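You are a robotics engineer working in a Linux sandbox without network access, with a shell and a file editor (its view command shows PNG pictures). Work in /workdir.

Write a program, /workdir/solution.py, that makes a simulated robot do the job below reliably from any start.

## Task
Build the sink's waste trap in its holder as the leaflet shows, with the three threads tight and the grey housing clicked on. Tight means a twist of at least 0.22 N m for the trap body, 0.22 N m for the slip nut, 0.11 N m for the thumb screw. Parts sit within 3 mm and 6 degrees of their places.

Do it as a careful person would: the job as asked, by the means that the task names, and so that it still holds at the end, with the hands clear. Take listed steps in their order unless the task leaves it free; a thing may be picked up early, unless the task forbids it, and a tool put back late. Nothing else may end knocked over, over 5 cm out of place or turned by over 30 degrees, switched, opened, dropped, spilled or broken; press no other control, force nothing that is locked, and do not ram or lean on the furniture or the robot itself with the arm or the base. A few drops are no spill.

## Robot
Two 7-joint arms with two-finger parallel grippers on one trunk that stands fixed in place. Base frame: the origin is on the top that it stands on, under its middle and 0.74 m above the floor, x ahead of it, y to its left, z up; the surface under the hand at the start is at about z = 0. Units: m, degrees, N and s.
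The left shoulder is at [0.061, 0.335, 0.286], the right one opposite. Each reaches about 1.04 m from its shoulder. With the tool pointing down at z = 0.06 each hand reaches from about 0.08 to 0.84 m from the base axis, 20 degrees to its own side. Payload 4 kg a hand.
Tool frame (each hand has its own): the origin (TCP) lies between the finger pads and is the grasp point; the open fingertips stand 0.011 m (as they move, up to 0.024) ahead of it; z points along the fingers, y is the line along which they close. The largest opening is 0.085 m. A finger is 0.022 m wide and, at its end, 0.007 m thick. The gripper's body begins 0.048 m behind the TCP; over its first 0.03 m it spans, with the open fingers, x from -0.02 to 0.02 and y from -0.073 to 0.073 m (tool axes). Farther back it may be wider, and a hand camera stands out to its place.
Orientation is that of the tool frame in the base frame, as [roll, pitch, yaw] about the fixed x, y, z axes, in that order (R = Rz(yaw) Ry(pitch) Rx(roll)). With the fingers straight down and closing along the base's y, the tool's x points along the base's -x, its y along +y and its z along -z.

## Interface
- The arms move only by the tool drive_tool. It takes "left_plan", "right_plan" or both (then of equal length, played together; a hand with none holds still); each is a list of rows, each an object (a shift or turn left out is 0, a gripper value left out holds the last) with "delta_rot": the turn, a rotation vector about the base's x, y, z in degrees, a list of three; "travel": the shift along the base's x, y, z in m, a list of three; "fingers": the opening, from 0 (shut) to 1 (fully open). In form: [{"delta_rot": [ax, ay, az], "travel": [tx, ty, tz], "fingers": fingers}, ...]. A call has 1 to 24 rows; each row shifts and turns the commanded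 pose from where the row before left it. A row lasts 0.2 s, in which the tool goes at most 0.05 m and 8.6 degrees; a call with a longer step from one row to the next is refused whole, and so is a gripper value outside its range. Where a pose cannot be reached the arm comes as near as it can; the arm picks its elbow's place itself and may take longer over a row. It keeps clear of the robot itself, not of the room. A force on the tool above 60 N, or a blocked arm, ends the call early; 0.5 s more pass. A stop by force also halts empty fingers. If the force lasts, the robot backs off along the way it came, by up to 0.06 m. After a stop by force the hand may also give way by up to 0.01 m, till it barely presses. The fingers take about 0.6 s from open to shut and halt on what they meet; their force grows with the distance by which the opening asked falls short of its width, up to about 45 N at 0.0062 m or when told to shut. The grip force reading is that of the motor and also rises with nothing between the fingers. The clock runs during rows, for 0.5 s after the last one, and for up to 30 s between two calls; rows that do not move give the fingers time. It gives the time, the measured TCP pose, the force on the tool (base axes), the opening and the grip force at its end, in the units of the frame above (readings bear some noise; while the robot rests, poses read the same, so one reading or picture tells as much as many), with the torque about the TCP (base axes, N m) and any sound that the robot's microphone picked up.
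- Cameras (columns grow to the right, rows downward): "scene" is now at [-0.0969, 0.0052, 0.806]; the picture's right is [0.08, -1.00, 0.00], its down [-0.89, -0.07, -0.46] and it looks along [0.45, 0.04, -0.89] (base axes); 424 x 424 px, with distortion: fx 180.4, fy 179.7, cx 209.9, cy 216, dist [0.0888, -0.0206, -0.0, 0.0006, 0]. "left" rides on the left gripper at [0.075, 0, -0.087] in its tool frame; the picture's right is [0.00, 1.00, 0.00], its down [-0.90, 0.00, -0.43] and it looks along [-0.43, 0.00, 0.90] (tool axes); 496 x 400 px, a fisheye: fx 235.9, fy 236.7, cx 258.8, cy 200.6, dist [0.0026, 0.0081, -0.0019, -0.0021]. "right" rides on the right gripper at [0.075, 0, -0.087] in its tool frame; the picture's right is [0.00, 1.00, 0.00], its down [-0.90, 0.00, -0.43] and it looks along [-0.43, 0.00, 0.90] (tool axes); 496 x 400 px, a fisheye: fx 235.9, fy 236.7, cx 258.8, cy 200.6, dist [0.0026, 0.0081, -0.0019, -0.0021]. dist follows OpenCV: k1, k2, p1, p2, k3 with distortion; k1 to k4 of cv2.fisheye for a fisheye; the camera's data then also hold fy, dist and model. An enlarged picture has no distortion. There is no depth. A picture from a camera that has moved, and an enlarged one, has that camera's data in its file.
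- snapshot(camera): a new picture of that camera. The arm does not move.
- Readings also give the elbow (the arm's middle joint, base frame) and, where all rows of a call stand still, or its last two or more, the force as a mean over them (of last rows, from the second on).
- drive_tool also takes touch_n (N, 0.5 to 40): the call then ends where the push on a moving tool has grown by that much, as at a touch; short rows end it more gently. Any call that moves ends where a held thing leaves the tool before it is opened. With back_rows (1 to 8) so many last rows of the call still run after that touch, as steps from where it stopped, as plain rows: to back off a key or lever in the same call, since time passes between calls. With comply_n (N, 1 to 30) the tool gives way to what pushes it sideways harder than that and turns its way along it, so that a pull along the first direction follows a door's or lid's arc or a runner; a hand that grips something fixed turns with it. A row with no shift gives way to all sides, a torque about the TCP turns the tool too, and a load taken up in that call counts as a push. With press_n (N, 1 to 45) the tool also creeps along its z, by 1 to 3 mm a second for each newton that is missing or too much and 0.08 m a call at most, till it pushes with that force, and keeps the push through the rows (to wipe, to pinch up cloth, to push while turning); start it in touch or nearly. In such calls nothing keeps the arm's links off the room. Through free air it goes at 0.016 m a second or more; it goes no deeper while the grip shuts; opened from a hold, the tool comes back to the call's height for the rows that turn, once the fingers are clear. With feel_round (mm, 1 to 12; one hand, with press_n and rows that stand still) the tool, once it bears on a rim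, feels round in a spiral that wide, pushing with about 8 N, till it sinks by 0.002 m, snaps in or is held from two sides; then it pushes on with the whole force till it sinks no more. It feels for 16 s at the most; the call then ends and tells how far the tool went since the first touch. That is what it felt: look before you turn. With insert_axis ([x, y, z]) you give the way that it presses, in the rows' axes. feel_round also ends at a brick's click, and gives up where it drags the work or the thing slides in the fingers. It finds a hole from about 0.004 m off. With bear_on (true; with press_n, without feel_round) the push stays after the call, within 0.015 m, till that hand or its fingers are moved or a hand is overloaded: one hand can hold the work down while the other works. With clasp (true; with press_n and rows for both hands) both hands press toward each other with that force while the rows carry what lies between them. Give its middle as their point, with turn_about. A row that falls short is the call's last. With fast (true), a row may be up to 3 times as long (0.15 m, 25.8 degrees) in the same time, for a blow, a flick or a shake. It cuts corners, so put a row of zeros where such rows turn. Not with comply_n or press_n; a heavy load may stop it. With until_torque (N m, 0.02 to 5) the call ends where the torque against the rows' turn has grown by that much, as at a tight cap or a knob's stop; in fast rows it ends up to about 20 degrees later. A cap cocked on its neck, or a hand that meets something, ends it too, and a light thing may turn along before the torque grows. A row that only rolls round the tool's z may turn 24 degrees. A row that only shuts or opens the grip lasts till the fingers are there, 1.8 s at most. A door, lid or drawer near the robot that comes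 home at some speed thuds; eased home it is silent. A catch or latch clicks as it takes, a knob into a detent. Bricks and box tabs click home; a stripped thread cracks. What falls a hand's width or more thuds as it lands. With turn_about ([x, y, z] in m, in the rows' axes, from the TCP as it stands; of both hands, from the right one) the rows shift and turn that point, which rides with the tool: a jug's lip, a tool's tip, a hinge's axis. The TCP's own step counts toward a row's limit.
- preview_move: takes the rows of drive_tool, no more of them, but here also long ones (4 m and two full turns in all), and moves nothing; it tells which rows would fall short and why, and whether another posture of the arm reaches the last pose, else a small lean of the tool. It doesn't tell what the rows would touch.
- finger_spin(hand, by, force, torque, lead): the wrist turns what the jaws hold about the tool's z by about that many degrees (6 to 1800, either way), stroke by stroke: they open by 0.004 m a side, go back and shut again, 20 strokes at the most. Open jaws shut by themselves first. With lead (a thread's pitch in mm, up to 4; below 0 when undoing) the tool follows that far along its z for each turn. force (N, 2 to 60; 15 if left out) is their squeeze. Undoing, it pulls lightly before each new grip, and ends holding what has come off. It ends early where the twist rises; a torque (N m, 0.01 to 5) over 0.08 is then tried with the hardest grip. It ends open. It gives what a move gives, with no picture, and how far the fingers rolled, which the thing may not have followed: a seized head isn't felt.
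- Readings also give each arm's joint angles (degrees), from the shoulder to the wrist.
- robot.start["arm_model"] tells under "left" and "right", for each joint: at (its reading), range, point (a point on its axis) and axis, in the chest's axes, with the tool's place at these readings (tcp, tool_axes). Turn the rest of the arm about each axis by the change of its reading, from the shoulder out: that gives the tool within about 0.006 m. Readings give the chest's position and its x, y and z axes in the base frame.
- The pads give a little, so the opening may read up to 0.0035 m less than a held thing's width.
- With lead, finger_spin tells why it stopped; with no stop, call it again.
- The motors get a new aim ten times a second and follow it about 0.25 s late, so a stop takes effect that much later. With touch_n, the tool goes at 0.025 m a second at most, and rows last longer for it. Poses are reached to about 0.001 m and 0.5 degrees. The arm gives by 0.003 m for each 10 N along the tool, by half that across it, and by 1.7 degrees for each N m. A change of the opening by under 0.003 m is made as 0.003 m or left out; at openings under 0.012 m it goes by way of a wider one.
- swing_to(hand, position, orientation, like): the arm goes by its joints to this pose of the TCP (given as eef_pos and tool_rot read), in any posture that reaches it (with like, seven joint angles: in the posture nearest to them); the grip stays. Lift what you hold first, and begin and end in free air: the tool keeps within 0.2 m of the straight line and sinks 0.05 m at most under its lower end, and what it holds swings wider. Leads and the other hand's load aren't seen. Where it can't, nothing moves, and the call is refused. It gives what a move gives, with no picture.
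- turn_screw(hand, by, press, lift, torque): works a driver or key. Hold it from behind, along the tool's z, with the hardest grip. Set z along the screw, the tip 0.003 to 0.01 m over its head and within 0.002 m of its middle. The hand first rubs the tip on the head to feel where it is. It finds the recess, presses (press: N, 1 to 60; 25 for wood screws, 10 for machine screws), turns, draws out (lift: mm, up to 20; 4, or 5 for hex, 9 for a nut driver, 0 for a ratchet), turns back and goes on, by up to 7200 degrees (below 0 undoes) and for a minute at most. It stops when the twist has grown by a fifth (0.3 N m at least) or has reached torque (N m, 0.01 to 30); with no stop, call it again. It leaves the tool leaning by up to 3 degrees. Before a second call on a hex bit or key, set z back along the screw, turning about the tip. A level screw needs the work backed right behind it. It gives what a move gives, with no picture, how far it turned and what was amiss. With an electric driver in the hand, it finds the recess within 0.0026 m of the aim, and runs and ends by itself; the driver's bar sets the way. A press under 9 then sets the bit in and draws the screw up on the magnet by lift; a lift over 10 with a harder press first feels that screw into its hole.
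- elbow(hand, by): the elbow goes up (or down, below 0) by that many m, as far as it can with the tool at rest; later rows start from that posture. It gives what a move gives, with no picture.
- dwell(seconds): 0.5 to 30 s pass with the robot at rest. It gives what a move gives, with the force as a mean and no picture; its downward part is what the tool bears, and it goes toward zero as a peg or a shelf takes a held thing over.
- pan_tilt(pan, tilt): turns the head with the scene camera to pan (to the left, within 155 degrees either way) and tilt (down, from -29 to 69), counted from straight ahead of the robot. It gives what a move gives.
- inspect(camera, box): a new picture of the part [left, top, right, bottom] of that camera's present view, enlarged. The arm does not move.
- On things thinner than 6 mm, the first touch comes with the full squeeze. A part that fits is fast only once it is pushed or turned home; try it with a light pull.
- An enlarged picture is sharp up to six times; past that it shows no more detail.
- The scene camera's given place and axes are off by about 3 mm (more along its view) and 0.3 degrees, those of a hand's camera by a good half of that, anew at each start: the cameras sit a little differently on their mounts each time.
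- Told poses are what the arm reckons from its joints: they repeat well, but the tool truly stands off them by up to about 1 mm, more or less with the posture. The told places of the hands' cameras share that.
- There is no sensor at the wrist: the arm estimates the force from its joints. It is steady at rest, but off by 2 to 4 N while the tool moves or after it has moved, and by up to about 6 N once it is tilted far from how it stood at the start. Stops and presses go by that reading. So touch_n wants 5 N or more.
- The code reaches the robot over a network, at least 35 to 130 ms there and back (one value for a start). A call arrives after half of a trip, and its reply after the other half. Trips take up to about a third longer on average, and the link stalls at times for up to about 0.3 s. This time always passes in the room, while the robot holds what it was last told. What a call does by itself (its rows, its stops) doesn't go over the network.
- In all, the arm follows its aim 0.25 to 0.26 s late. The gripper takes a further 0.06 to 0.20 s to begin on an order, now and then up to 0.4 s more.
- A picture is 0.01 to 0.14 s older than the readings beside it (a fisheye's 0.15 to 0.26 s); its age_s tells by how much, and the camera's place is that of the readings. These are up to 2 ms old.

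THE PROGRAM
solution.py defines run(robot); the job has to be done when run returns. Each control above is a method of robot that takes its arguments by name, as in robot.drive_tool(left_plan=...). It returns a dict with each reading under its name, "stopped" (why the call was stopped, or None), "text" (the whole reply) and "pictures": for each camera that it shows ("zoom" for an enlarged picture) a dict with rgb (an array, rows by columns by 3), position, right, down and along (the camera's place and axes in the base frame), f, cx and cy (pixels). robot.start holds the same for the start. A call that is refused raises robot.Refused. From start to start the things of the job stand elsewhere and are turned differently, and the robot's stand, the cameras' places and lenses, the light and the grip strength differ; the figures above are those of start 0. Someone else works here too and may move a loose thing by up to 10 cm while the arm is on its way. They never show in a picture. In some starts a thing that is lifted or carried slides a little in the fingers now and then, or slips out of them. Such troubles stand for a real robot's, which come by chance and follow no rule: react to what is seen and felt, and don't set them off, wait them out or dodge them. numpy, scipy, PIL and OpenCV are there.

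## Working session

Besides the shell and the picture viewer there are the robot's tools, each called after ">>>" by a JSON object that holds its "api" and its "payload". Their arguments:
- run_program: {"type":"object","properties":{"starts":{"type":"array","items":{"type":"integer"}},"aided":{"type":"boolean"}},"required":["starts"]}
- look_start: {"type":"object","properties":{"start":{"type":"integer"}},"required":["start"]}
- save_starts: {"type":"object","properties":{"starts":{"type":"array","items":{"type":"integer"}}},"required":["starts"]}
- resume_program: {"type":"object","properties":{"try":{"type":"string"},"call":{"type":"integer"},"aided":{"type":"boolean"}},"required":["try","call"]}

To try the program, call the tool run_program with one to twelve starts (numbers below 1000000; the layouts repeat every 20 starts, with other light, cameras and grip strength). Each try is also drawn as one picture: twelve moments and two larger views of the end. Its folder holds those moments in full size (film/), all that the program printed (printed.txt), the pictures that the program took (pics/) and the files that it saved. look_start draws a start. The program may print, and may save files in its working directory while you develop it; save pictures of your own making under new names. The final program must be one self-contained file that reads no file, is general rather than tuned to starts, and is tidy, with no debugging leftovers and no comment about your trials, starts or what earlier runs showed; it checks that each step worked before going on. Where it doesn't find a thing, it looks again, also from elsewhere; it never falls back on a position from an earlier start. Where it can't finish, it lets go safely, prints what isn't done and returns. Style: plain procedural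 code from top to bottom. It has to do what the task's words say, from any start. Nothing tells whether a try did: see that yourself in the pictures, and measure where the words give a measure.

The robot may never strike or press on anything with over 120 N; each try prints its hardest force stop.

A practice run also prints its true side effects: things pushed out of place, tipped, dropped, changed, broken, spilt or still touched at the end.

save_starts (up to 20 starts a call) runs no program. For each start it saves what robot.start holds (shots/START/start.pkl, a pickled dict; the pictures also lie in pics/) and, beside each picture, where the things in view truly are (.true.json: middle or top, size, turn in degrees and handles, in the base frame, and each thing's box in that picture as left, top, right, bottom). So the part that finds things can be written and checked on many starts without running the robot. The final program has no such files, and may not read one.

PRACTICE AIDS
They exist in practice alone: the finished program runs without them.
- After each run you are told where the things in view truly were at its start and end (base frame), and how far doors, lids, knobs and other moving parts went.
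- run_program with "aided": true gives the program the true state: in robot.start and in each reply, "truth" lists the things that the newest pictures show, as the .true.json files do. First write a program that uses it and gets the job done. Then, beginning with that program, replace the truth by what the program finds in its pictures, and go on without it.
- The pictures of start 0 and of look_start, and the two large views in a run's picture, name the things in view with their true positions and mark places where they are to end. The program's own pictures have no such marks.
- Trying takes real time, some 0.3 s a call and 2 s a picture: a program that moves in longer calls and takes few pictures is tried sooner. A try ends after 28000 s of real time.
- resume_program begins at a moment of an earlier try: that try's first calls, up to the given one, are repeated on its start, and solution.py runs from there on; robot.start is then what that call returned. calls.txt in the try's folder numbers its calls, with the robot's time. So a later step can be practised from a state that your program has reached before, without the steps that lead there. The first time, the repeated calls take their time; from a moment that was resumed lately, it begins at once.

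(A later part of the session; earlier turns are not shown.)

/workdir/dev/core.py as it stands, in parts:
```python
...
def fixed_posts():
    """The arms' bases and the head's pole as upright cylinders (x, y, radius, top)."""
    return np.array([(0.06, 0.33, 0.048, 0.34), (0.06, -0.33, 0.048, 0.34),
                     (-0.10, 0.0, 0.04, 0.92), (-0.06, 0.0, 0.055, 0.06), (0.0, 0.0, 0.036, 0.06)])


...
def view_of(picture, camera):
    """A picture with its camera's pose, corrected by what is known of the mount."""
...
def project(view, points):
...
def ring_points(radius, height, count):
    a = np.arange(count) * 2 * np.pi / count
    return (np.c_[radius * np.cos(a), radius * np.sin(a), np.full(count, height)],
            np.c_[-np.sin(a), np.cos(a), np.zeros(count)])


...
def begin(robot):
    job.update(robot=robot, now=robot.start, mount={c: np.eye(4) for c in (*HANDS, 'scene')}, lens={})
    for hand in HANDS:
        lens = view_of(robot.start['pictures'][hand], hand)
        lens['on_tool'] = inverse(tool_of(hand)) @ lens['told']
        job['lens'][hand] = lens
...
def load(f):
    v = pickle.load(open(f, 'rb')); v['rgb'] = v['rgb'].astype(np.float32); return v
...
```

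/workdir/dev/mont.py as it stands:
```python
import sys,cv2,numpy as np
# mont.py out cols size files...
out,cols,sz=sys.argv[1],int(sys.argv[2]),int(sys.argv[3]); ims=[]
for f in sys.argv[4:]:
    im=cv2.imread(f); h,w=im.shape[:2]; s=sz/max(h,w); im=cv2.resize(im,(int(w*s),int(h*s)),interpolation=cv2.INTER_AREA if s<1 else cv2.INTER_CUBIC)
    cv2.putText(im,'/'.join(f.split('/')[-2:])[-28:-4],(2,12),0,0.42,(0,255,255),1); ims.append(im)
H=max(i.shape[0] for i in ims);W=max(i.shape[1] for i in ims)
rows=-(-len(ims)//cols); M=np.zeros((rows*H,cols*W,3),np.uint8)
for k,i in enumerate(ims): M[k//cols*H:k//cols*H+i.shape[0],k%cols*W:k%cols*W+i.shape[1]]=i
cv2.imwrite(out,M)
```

>>> {"api": "resume_program", "payload": {"try": "014_start0", "call": 93, "aided": true}}

```text
start 0: the program ran to its end; ended at 242 s after 40 calls; force stops 0; side effects: none; picture: runs/015_start0/film.png
truly, at the start (base frame, m): trap cup middle [0.138, -0.062, 0.031], turned -163.0 degrees; cup seal middle [0.265, 0.089, 0.011], turned -92.0 degrees; dip tube middle [0.24, -0.087, 0.03], turned 105.0 degrees; inlet pipe middle [0.341, 0.14, 0.048], turned -9.0 degrees; pipe washer middle [0.35, 0.086, 0.012], turned -92.0 degrees; waste gasket middle [0.435, 0.083, 0.011], turned -92.0 degrees; waste strainer middle [0.439, -0.132, 0.006], turned 93.0 degrees; trap body middle [0.347, -0.256, 0.025], turned -86.0 degrees; slip nut middle [0.173, 0.11, 0.012], turned 148.0 degrees; waste housing middle [0.451, 0.243, 0.023], turned -177.0 degrees; thumb screw middle [0.226, 0.011, 0.01], turned -39.0 degrees; trap leaflet middle [0.614, 0.012, 0.133], turned -88.0 degrees; seal rest middle [0.35, 0.086, 0.005], turned -92.0 degrees; soap grate middle [0.378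, -0.355, 0.007], turned -86.0 degrees; short flask middle [0.438, -0.435, 0.04], turned -90.0 degrees; screw block middle [0.288, 0.265, 0.011], turned -90.0 degrees
truly, at the end (base frame, m): trap cup middle [0.349, -0.05, 0.043], turned 90.0 degrees; cup seal middle [0.348, -0.049, 0.059], turned -93.0 degrees; dip tube middle [0.349, -0.05, 0.067], turned 105.0 degrees; inlet pipe middle [0.341, 0.14, 0.048], turned -9.0 degrees; pipe washer middle [0.35, 0.086, 0.012], turned -92.0 degrees; waste gasket middle [0.435, 0.083, 0.011], turned -92.0 degrees; waste strainer middle [0.439, -0.132, 0.006], turned 93.0 degrees; trap body middle [0.347, -0.256, 0.025], turned -86.0 degrees; slip nut middle [0.173, 0.11, 0.012], turned 148.0 degrees; waste housing middle [0.451, 0.243, 0.023], turned -177.0 degrees; thumb screw middle [0.226, 0.011, 0.01], turned -39.0 degrees; soap grate middle [0.378, -0.355, 0.007], turned -86.0 degrees; short flask middle [0.438, -0.435, 0.04], turned -90.0 degrees; black pump head middle [0.265, -0.36, 0.009], turned -90.0 degrees; neck seal middle [0.343, -0.445, 0.005], turned -90.0 degrees; black collar middle [0.258, -0.435, 0.013], turned -90.0 degrees
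look tube 0.75 0.78 [240.78 -86.45   0.  ] axis [0. 0. 1.] yaw 0.0
   TRUE dip tube [0.24, -0.087, 0.03] 105.0 0 [0.0, 0.06]
grip tube t 207.1 r [0.2409, -0.0865, 0.0692] F [-0.6, -1.4, -0.4] M [0.17, -0.19, 0.04] w 0.0318 43.4  []
held tube 0.74 in tool [-0.26 -0.59 69.81] axis [ 0.001  0.002 -1.   ] yaw 179.9
   world [349.26 -49.82  87.79] axis [-0.001  0.004  1.   ] yaw -0.0
   TRUE dip tube [0.348, -0.05, 0.118] 105.0 0 [0.088, 0.149]
   target cup 0.63 [349.17 -48.76  11.7 ] axis [0. 0. 1.] yaw 0.0
hover t 221.5 r [0.3493, -0.0487, 0.1456] F [-0.7, -1.9, -2.0] M [0.18, -0.24, 0.16] w 0.0318 44.4  []
  tr0 t 222.8 r [0.3495, -0.0489, 0.1373] F [-0.3, -0.5, -1.3] M [0.0, -0.02, 0.31] w 0.0318 43.7  []
  tr1 t 224.1 r [0.3499, -0.0489, 0.1297] F [-0.1, 0.2, -0.1] M [-0.13, -0.06, 0.23] w 0.0318 43.9  []
  tr2 t 225.4 r [0.3496, -0.0489, 0.1215] F [-0.5, -1.0, 1.2] M [0.19, 0.03, 0.17] w 0.0318 44.1  []
  tr3 t 226.7 r [0.3495, -0.0493, 0.1134] F [0.2, -0.4, 1.7] M [0.06, -0.01, 0.31] w 0.0318 44.0  []
  tr0 t 227.9 r [0.3495, -0.0493, 0.1114] F [-1.2, 0.0, 0.8] M [0.03, -0.21, 0.27] w 0.0318 43.3  []
  tr1 t 229.0 r [0.3495, -0.0492, 0.1095] F [-1.3, -0.2, 0.5] M [0.12, -0.3, 0.26] w 0.0318 44.6  []
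  tr2 t 230.2 r [0.3497, -0.0493, 0.1073] F [0.1, -0.8, -0.3] M [0.17, -0.05, 0.23] w 0.0318 43.7  []
  tr3 t 231.3 r [0.3496, -0.049, 0.1062] F [-1.3, -0.4, -0.2] M [-0.01, -0.12, 0.19] w 0.0318 43.9 stopped in row 3 (right hand): the force on the tool changed by as much as was asked; the commanded pose now lies on the row's line, as far along as the tool got ["stopped in row 3 (right hand): the force on the tool changed by as much as was asked; the commanded pose now lies on the row's line, as far along as the tool got"]
look tube 0.62 0.73 [349.96 -49.32  36.82] axis [0. 0. 1.] yaw 0.0
   TRUE dip tube [0.349, -0.05, 0.067] 105.0 0 [0.037, 0.097]
[0.39, 0.39, 0.36, 0.32, 0.27, 0.24]
lying body 0.47 [ 388.59 -236.12   28.35] axis [-0.997 -0.08   0.001] yaw -85.5
[ 0.0776 -0.9754 -0.2061]
   TRUE trap body [0.347, -0.256, 0.025] -86.0 90 [-0.012, 0.062]
[[0.0776033913616752, 0.01767771383375174, -0.9968275738977019, 0.3885928142971709], [-0.9754414577021481, -0.20537984018702554, -0.07958067504526278, -0.23611911563346563], [-0.2061350922212774, 0.9785226720308344, 0.0013054028350041765, 0.02834722073960341], [0.0, 0.0, 0.0, 1.0]]
```

```bash
cd /workdir/runs/015_start0 && tail -3 calls.txt && python3 ../../dev/mont.py /tmp/m.png 2 496 tube_look.png tube_hover.png tube_in.png body_lying.png
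```

```text
131 240.5 s swing_to
132 241.6 s drive_tool
133 241.7 s inspect
```

View /tmp/m.png

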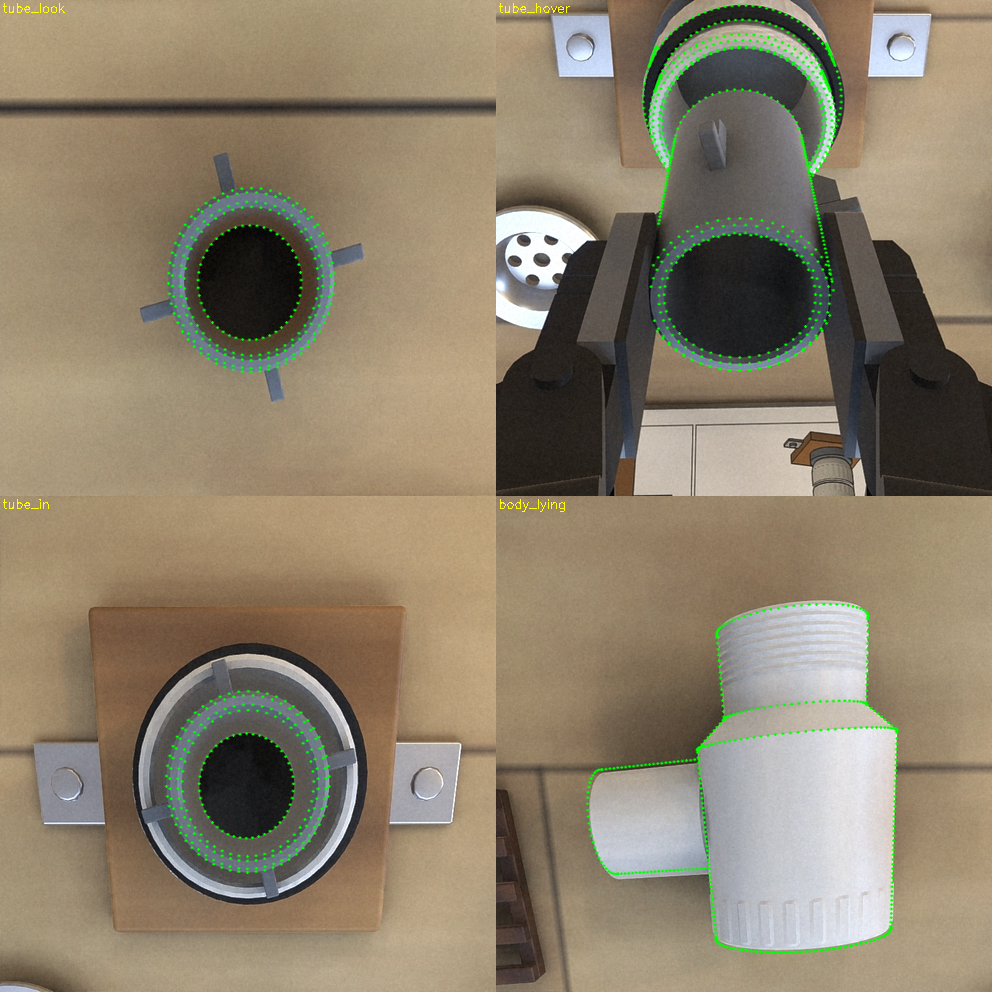

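```bash
cd /workdir && python3 - <<'E'
import json,glob
for s in range(20):
    T={}
    for f in glob.glob(f'shots/{s}/pics/*.true.json'):
        d=json.load(open(f))
        for t in (d if isinstance(d,list) else d.get('things',d)): T[t['name']]=t
    def g(n,y=False):
        t=T.get(n)
        if not t: return '      --       '
        return f"({t['centre'][0]:.2f},{t['centre'][1]:+.2f}"+(f",{t['yaw']:+4.0f})" if y else ')')
    print(f'{s:2d}','body',g('trap body',1),'screw',g('thumb screw',1),'block',g('screw block'),'rest',g('seal rest',1),'leaf',g('trap leaflet',1),'cup',g('trap cup'))
E
```

```text
 0 body (0.35,-0.26, -86) screw (0.23,+0.01, -39) block (0.29,+0.27) rest (0.35,+0.09, -92) leaf (0.61,+0.01, -88) cup (0.14,-0.06)
 1 body (0.42,+0.05,+127) screw (0.32,+0.04, +48) block (0.29,+0.47) rest (0.39,+0.33, -83) leaf (0.62,+0.18, -91) cup (0.44,+0.19)
 2 body (0.34,-0.19,+154) screw (0.35,+0.33, +74) block (0.29,+0.27) rest       --        leaf (0.62,+0.01, -90) cup (0.19,-0.23)
 3 body (0.35,-0.22,-106) screw (0.39,+0.02,-122) block (0.29,+0.27) rest (0.31,+0.11, -90) leaf (0.59,+0.00, -90) cup (0.24,-0.08)
 4 body (0.39,-0.10,+158) screw (0.37,+0.16,+129) block (0.24,+0.21) rest (0.33,+0.03, -89) leaf (0.57,-0.01, -89) cup (0.07,-0.17)
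 5 body (0.33,-0.03,+112) screw (0.09,+0.25,+132) block (0.19,+0.41) rest (0.27,+0.24, -93) leaf (0.51,+0.11, -88) cup (0.19,-0.10)
 6 body (0.28,-0.03, +35) screw (0.26,+0.33,-156) block (0.29,+0.27) rest (0.33,+0.13,-106) leaf (0.61,+0.05, -89) cup (0.38,-0.27)
 7 body (0.41,-0.04, +66) screw (0.20,+0.15,  +7) block (0.29,+0.47) rest (0.37,+0.25,-101) leaf (0.62,+0.21, -90) cup (0.24,+0.01)
 8 body (0.44,-0.22, -76) screw (0.07,+0.07,  +0) block (0.29,+0.17) rest (0.34,-0.03, -96) leaf (0.62,-0.13, -90) cup (0.39,-0.33)
 9 body (0.42,-0.06,-147) screw (0.26,+0.03,+102) block (0.29,+0.27) rest (0.30,+0.11, -83) leaf (0.62,+0.02, -90) cup (0.37,-0.21)
10 body (0.36,-0.20, +89) screw (0.43,+0.21,-146) block (0.29,+0.27) rest (0.25,+0.07, -88) leaf (0.60,+0.00, -89) cup (0.19,-0.28)
11 body (0.45,-0.05,-156) screw (0.21,+0.27, -73) block       --        rest (0.35,+0.10, -75) leaf (0.62,+0.02, -90) cup (0.35,-0.19)
12 body (0.35,-0.07, +27) screw (0.33,+0.31, +93) block (0.29,+0.41) rest (0.37,+0.23, -96) leaf (0.61,+0.16, -89) cup (0.10,-0.02)
13 body (0.48,-0.01, -84) screw (0.28,+0.01, -38) block       --        rest (0.36,+0.11, -83) leaf (0.62,+0.01, -90) cup (0.26,-0.20)
14 body (0.42,-0.18, +80) screw (0.20,+0.29, -17) block (0.29,+0.27) rest (0.35,+0.06, -84) leaf (0.61,-0.03, -91) cup (0.30,-0.12)
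15 body (0.26,-0.20, +31) screw (0.44,+0.04,-132) block (0.29,+0.27) rest (0.38,+0.11, -76) leaf (0.62,+0.01, -91) cup (0.18,+0.10)
16 body (0.41,-0.35,-105) screw (0.31,+0.04,+107) block       --        rest (0.33,-0.02, -86) leaf (0.62,-0.01, -90) cup (0.16,-0.21)
17 body (0.45,-0.33, +32) screw (0.36,+0.17,-166) block (0.29,+0.17) rest (0.36,-0.01, -90) leaf (0.62,-0.09, -90) cup (0.23,-0.18)
18 body (0.15,+0.02, -24) screw (0.24,+0.19, -97) block       --        rest (0.27,+0.26, -94) leaf (0.51,+0.08, -90) cup (0.18,-0.11)
19 body (0.34,-0.37,-170) screw (0.45,+0.09,  -7) block (0.29,+0.17) rest (0.30,-0.00, -94) leaf (0.62,-0.09, -90) cup (0.26,-0.25)
```

```bash
cd /workdir/dev && python3 - <<'E'
from core import *
v=load('/workdir/runs/010_start0/pole.pkl')
im=cv2.resize(v['rgb'][:,:,::-1].astype(np.uint8),None,fx=3,fy=3,interpolation=cv2.INTER_CUBIC)
for x,y,r,top in fixed_posts():
    for z in np.r_[np.arange(0,top,0.1),top]:
        p=ring_points(r,z,40)[0]+[x,y,0]
        for u in project(v,p)*3+1: 
            if np.isfinite(u).all() and abs(u).max()<3000: cv2.circle(im,tuple(int(a) for a in u),1,(0,255,0),-1)
cv2.imwrite('/tmp/m.png',im); print(v['pose'])
E
```

```text
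[[ 0.499  -0.5529 -0.6673  0.2913]
 [-0.8666 -0.314  -0.3879  0.2517]
 [ 0.005   0.7718 -0.6358  0.2977]
 [ 0.      0.      0.      1.    ]]
```

View /tmp/m.png

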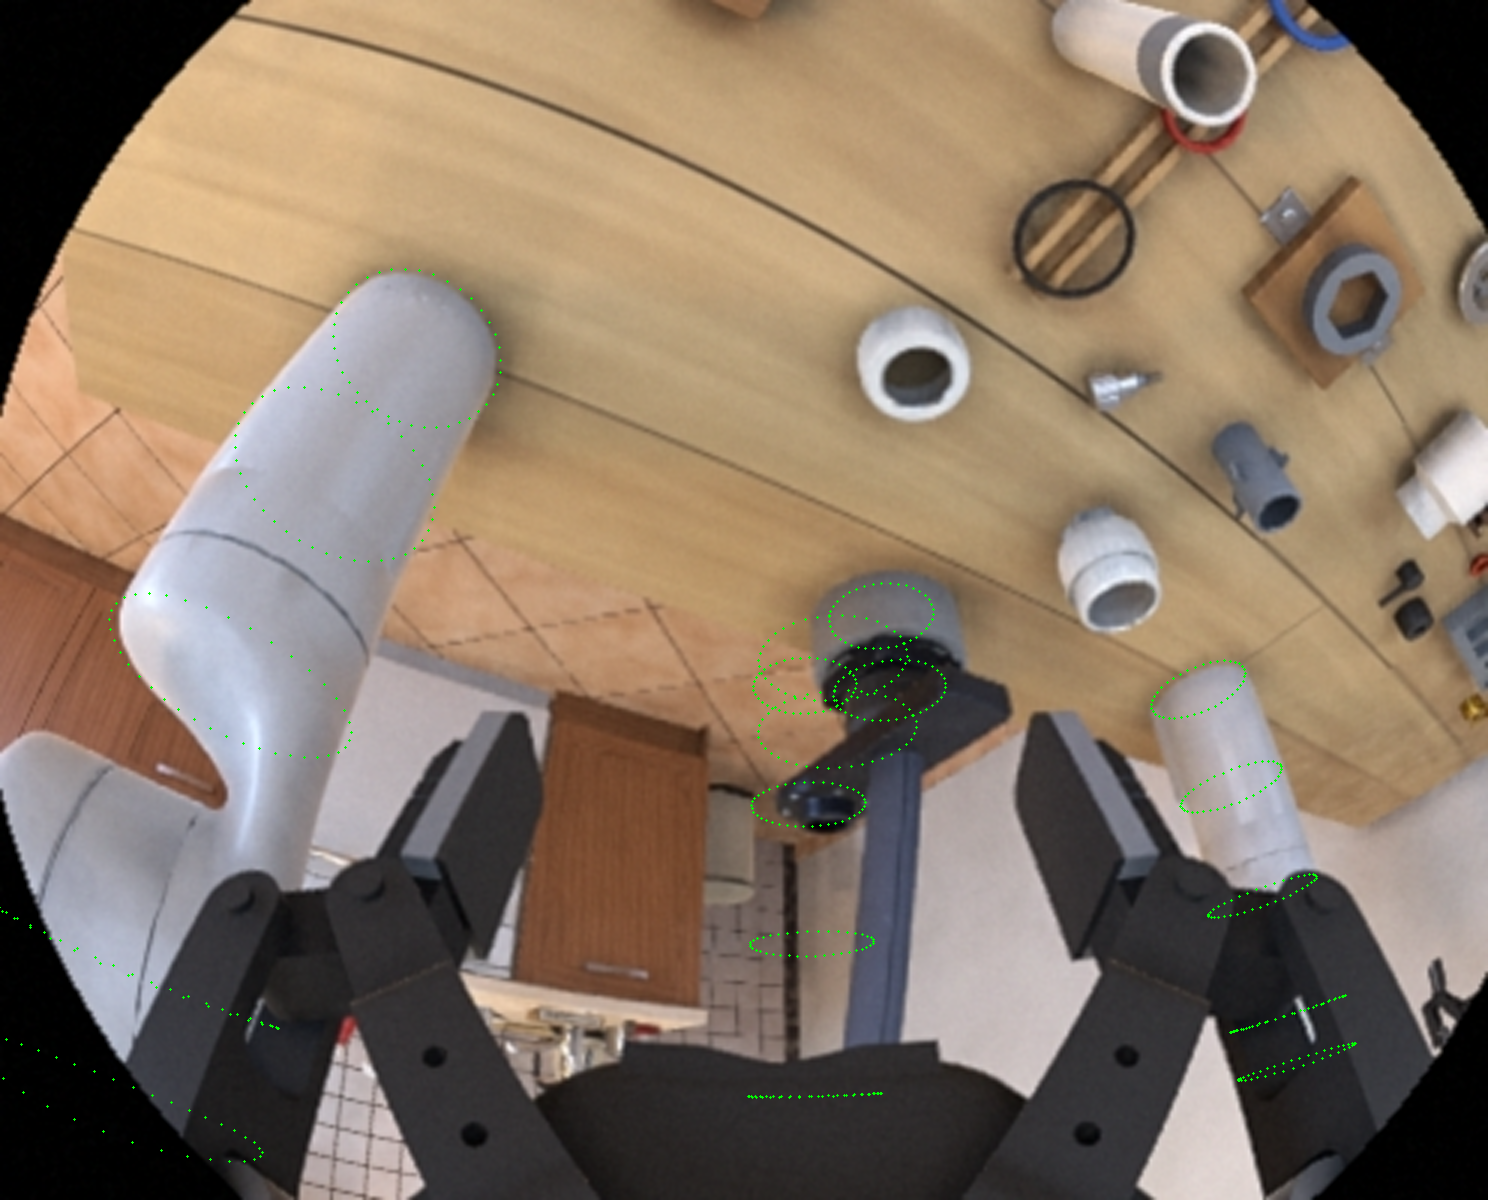

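```bash
cd /workdir/dev && python3 - <<'E'
from core import *
import core
ims=[]
for s in (7,5,8,18):
    st=pickle.load(open(f'/workdir/shots/{s}/start.pkl','rb'))
    class R: start=st
    begin(R); v=view_of(st['pictures']['scene'],'scene')
    im=cv2.resize(v['rgb'][:,:,::-1].astype(np.uint8),None,fx=1.8,fy=1.8,interpolation=cv2.INTER_CUBIC)
    for x in np.arange(-.1,.71,.1):
        for y in np.arange(-.9,.91,.1):
            u=project(v,np.array([x,y,0]))*1.8
            cv2.circle(im,(int(u[0]),int(u[1])),2,(0,255,0) if abs(y*10-round(y*10/5)*5)>.1 else (0,0,255),-1)
    ims.append(im)
cv2.imwrite('/tmp/m.png',np.vstack([np.hstack(ims[:2]),np.hstack(ims[2:])]))
E
```

```text
(no output)
```

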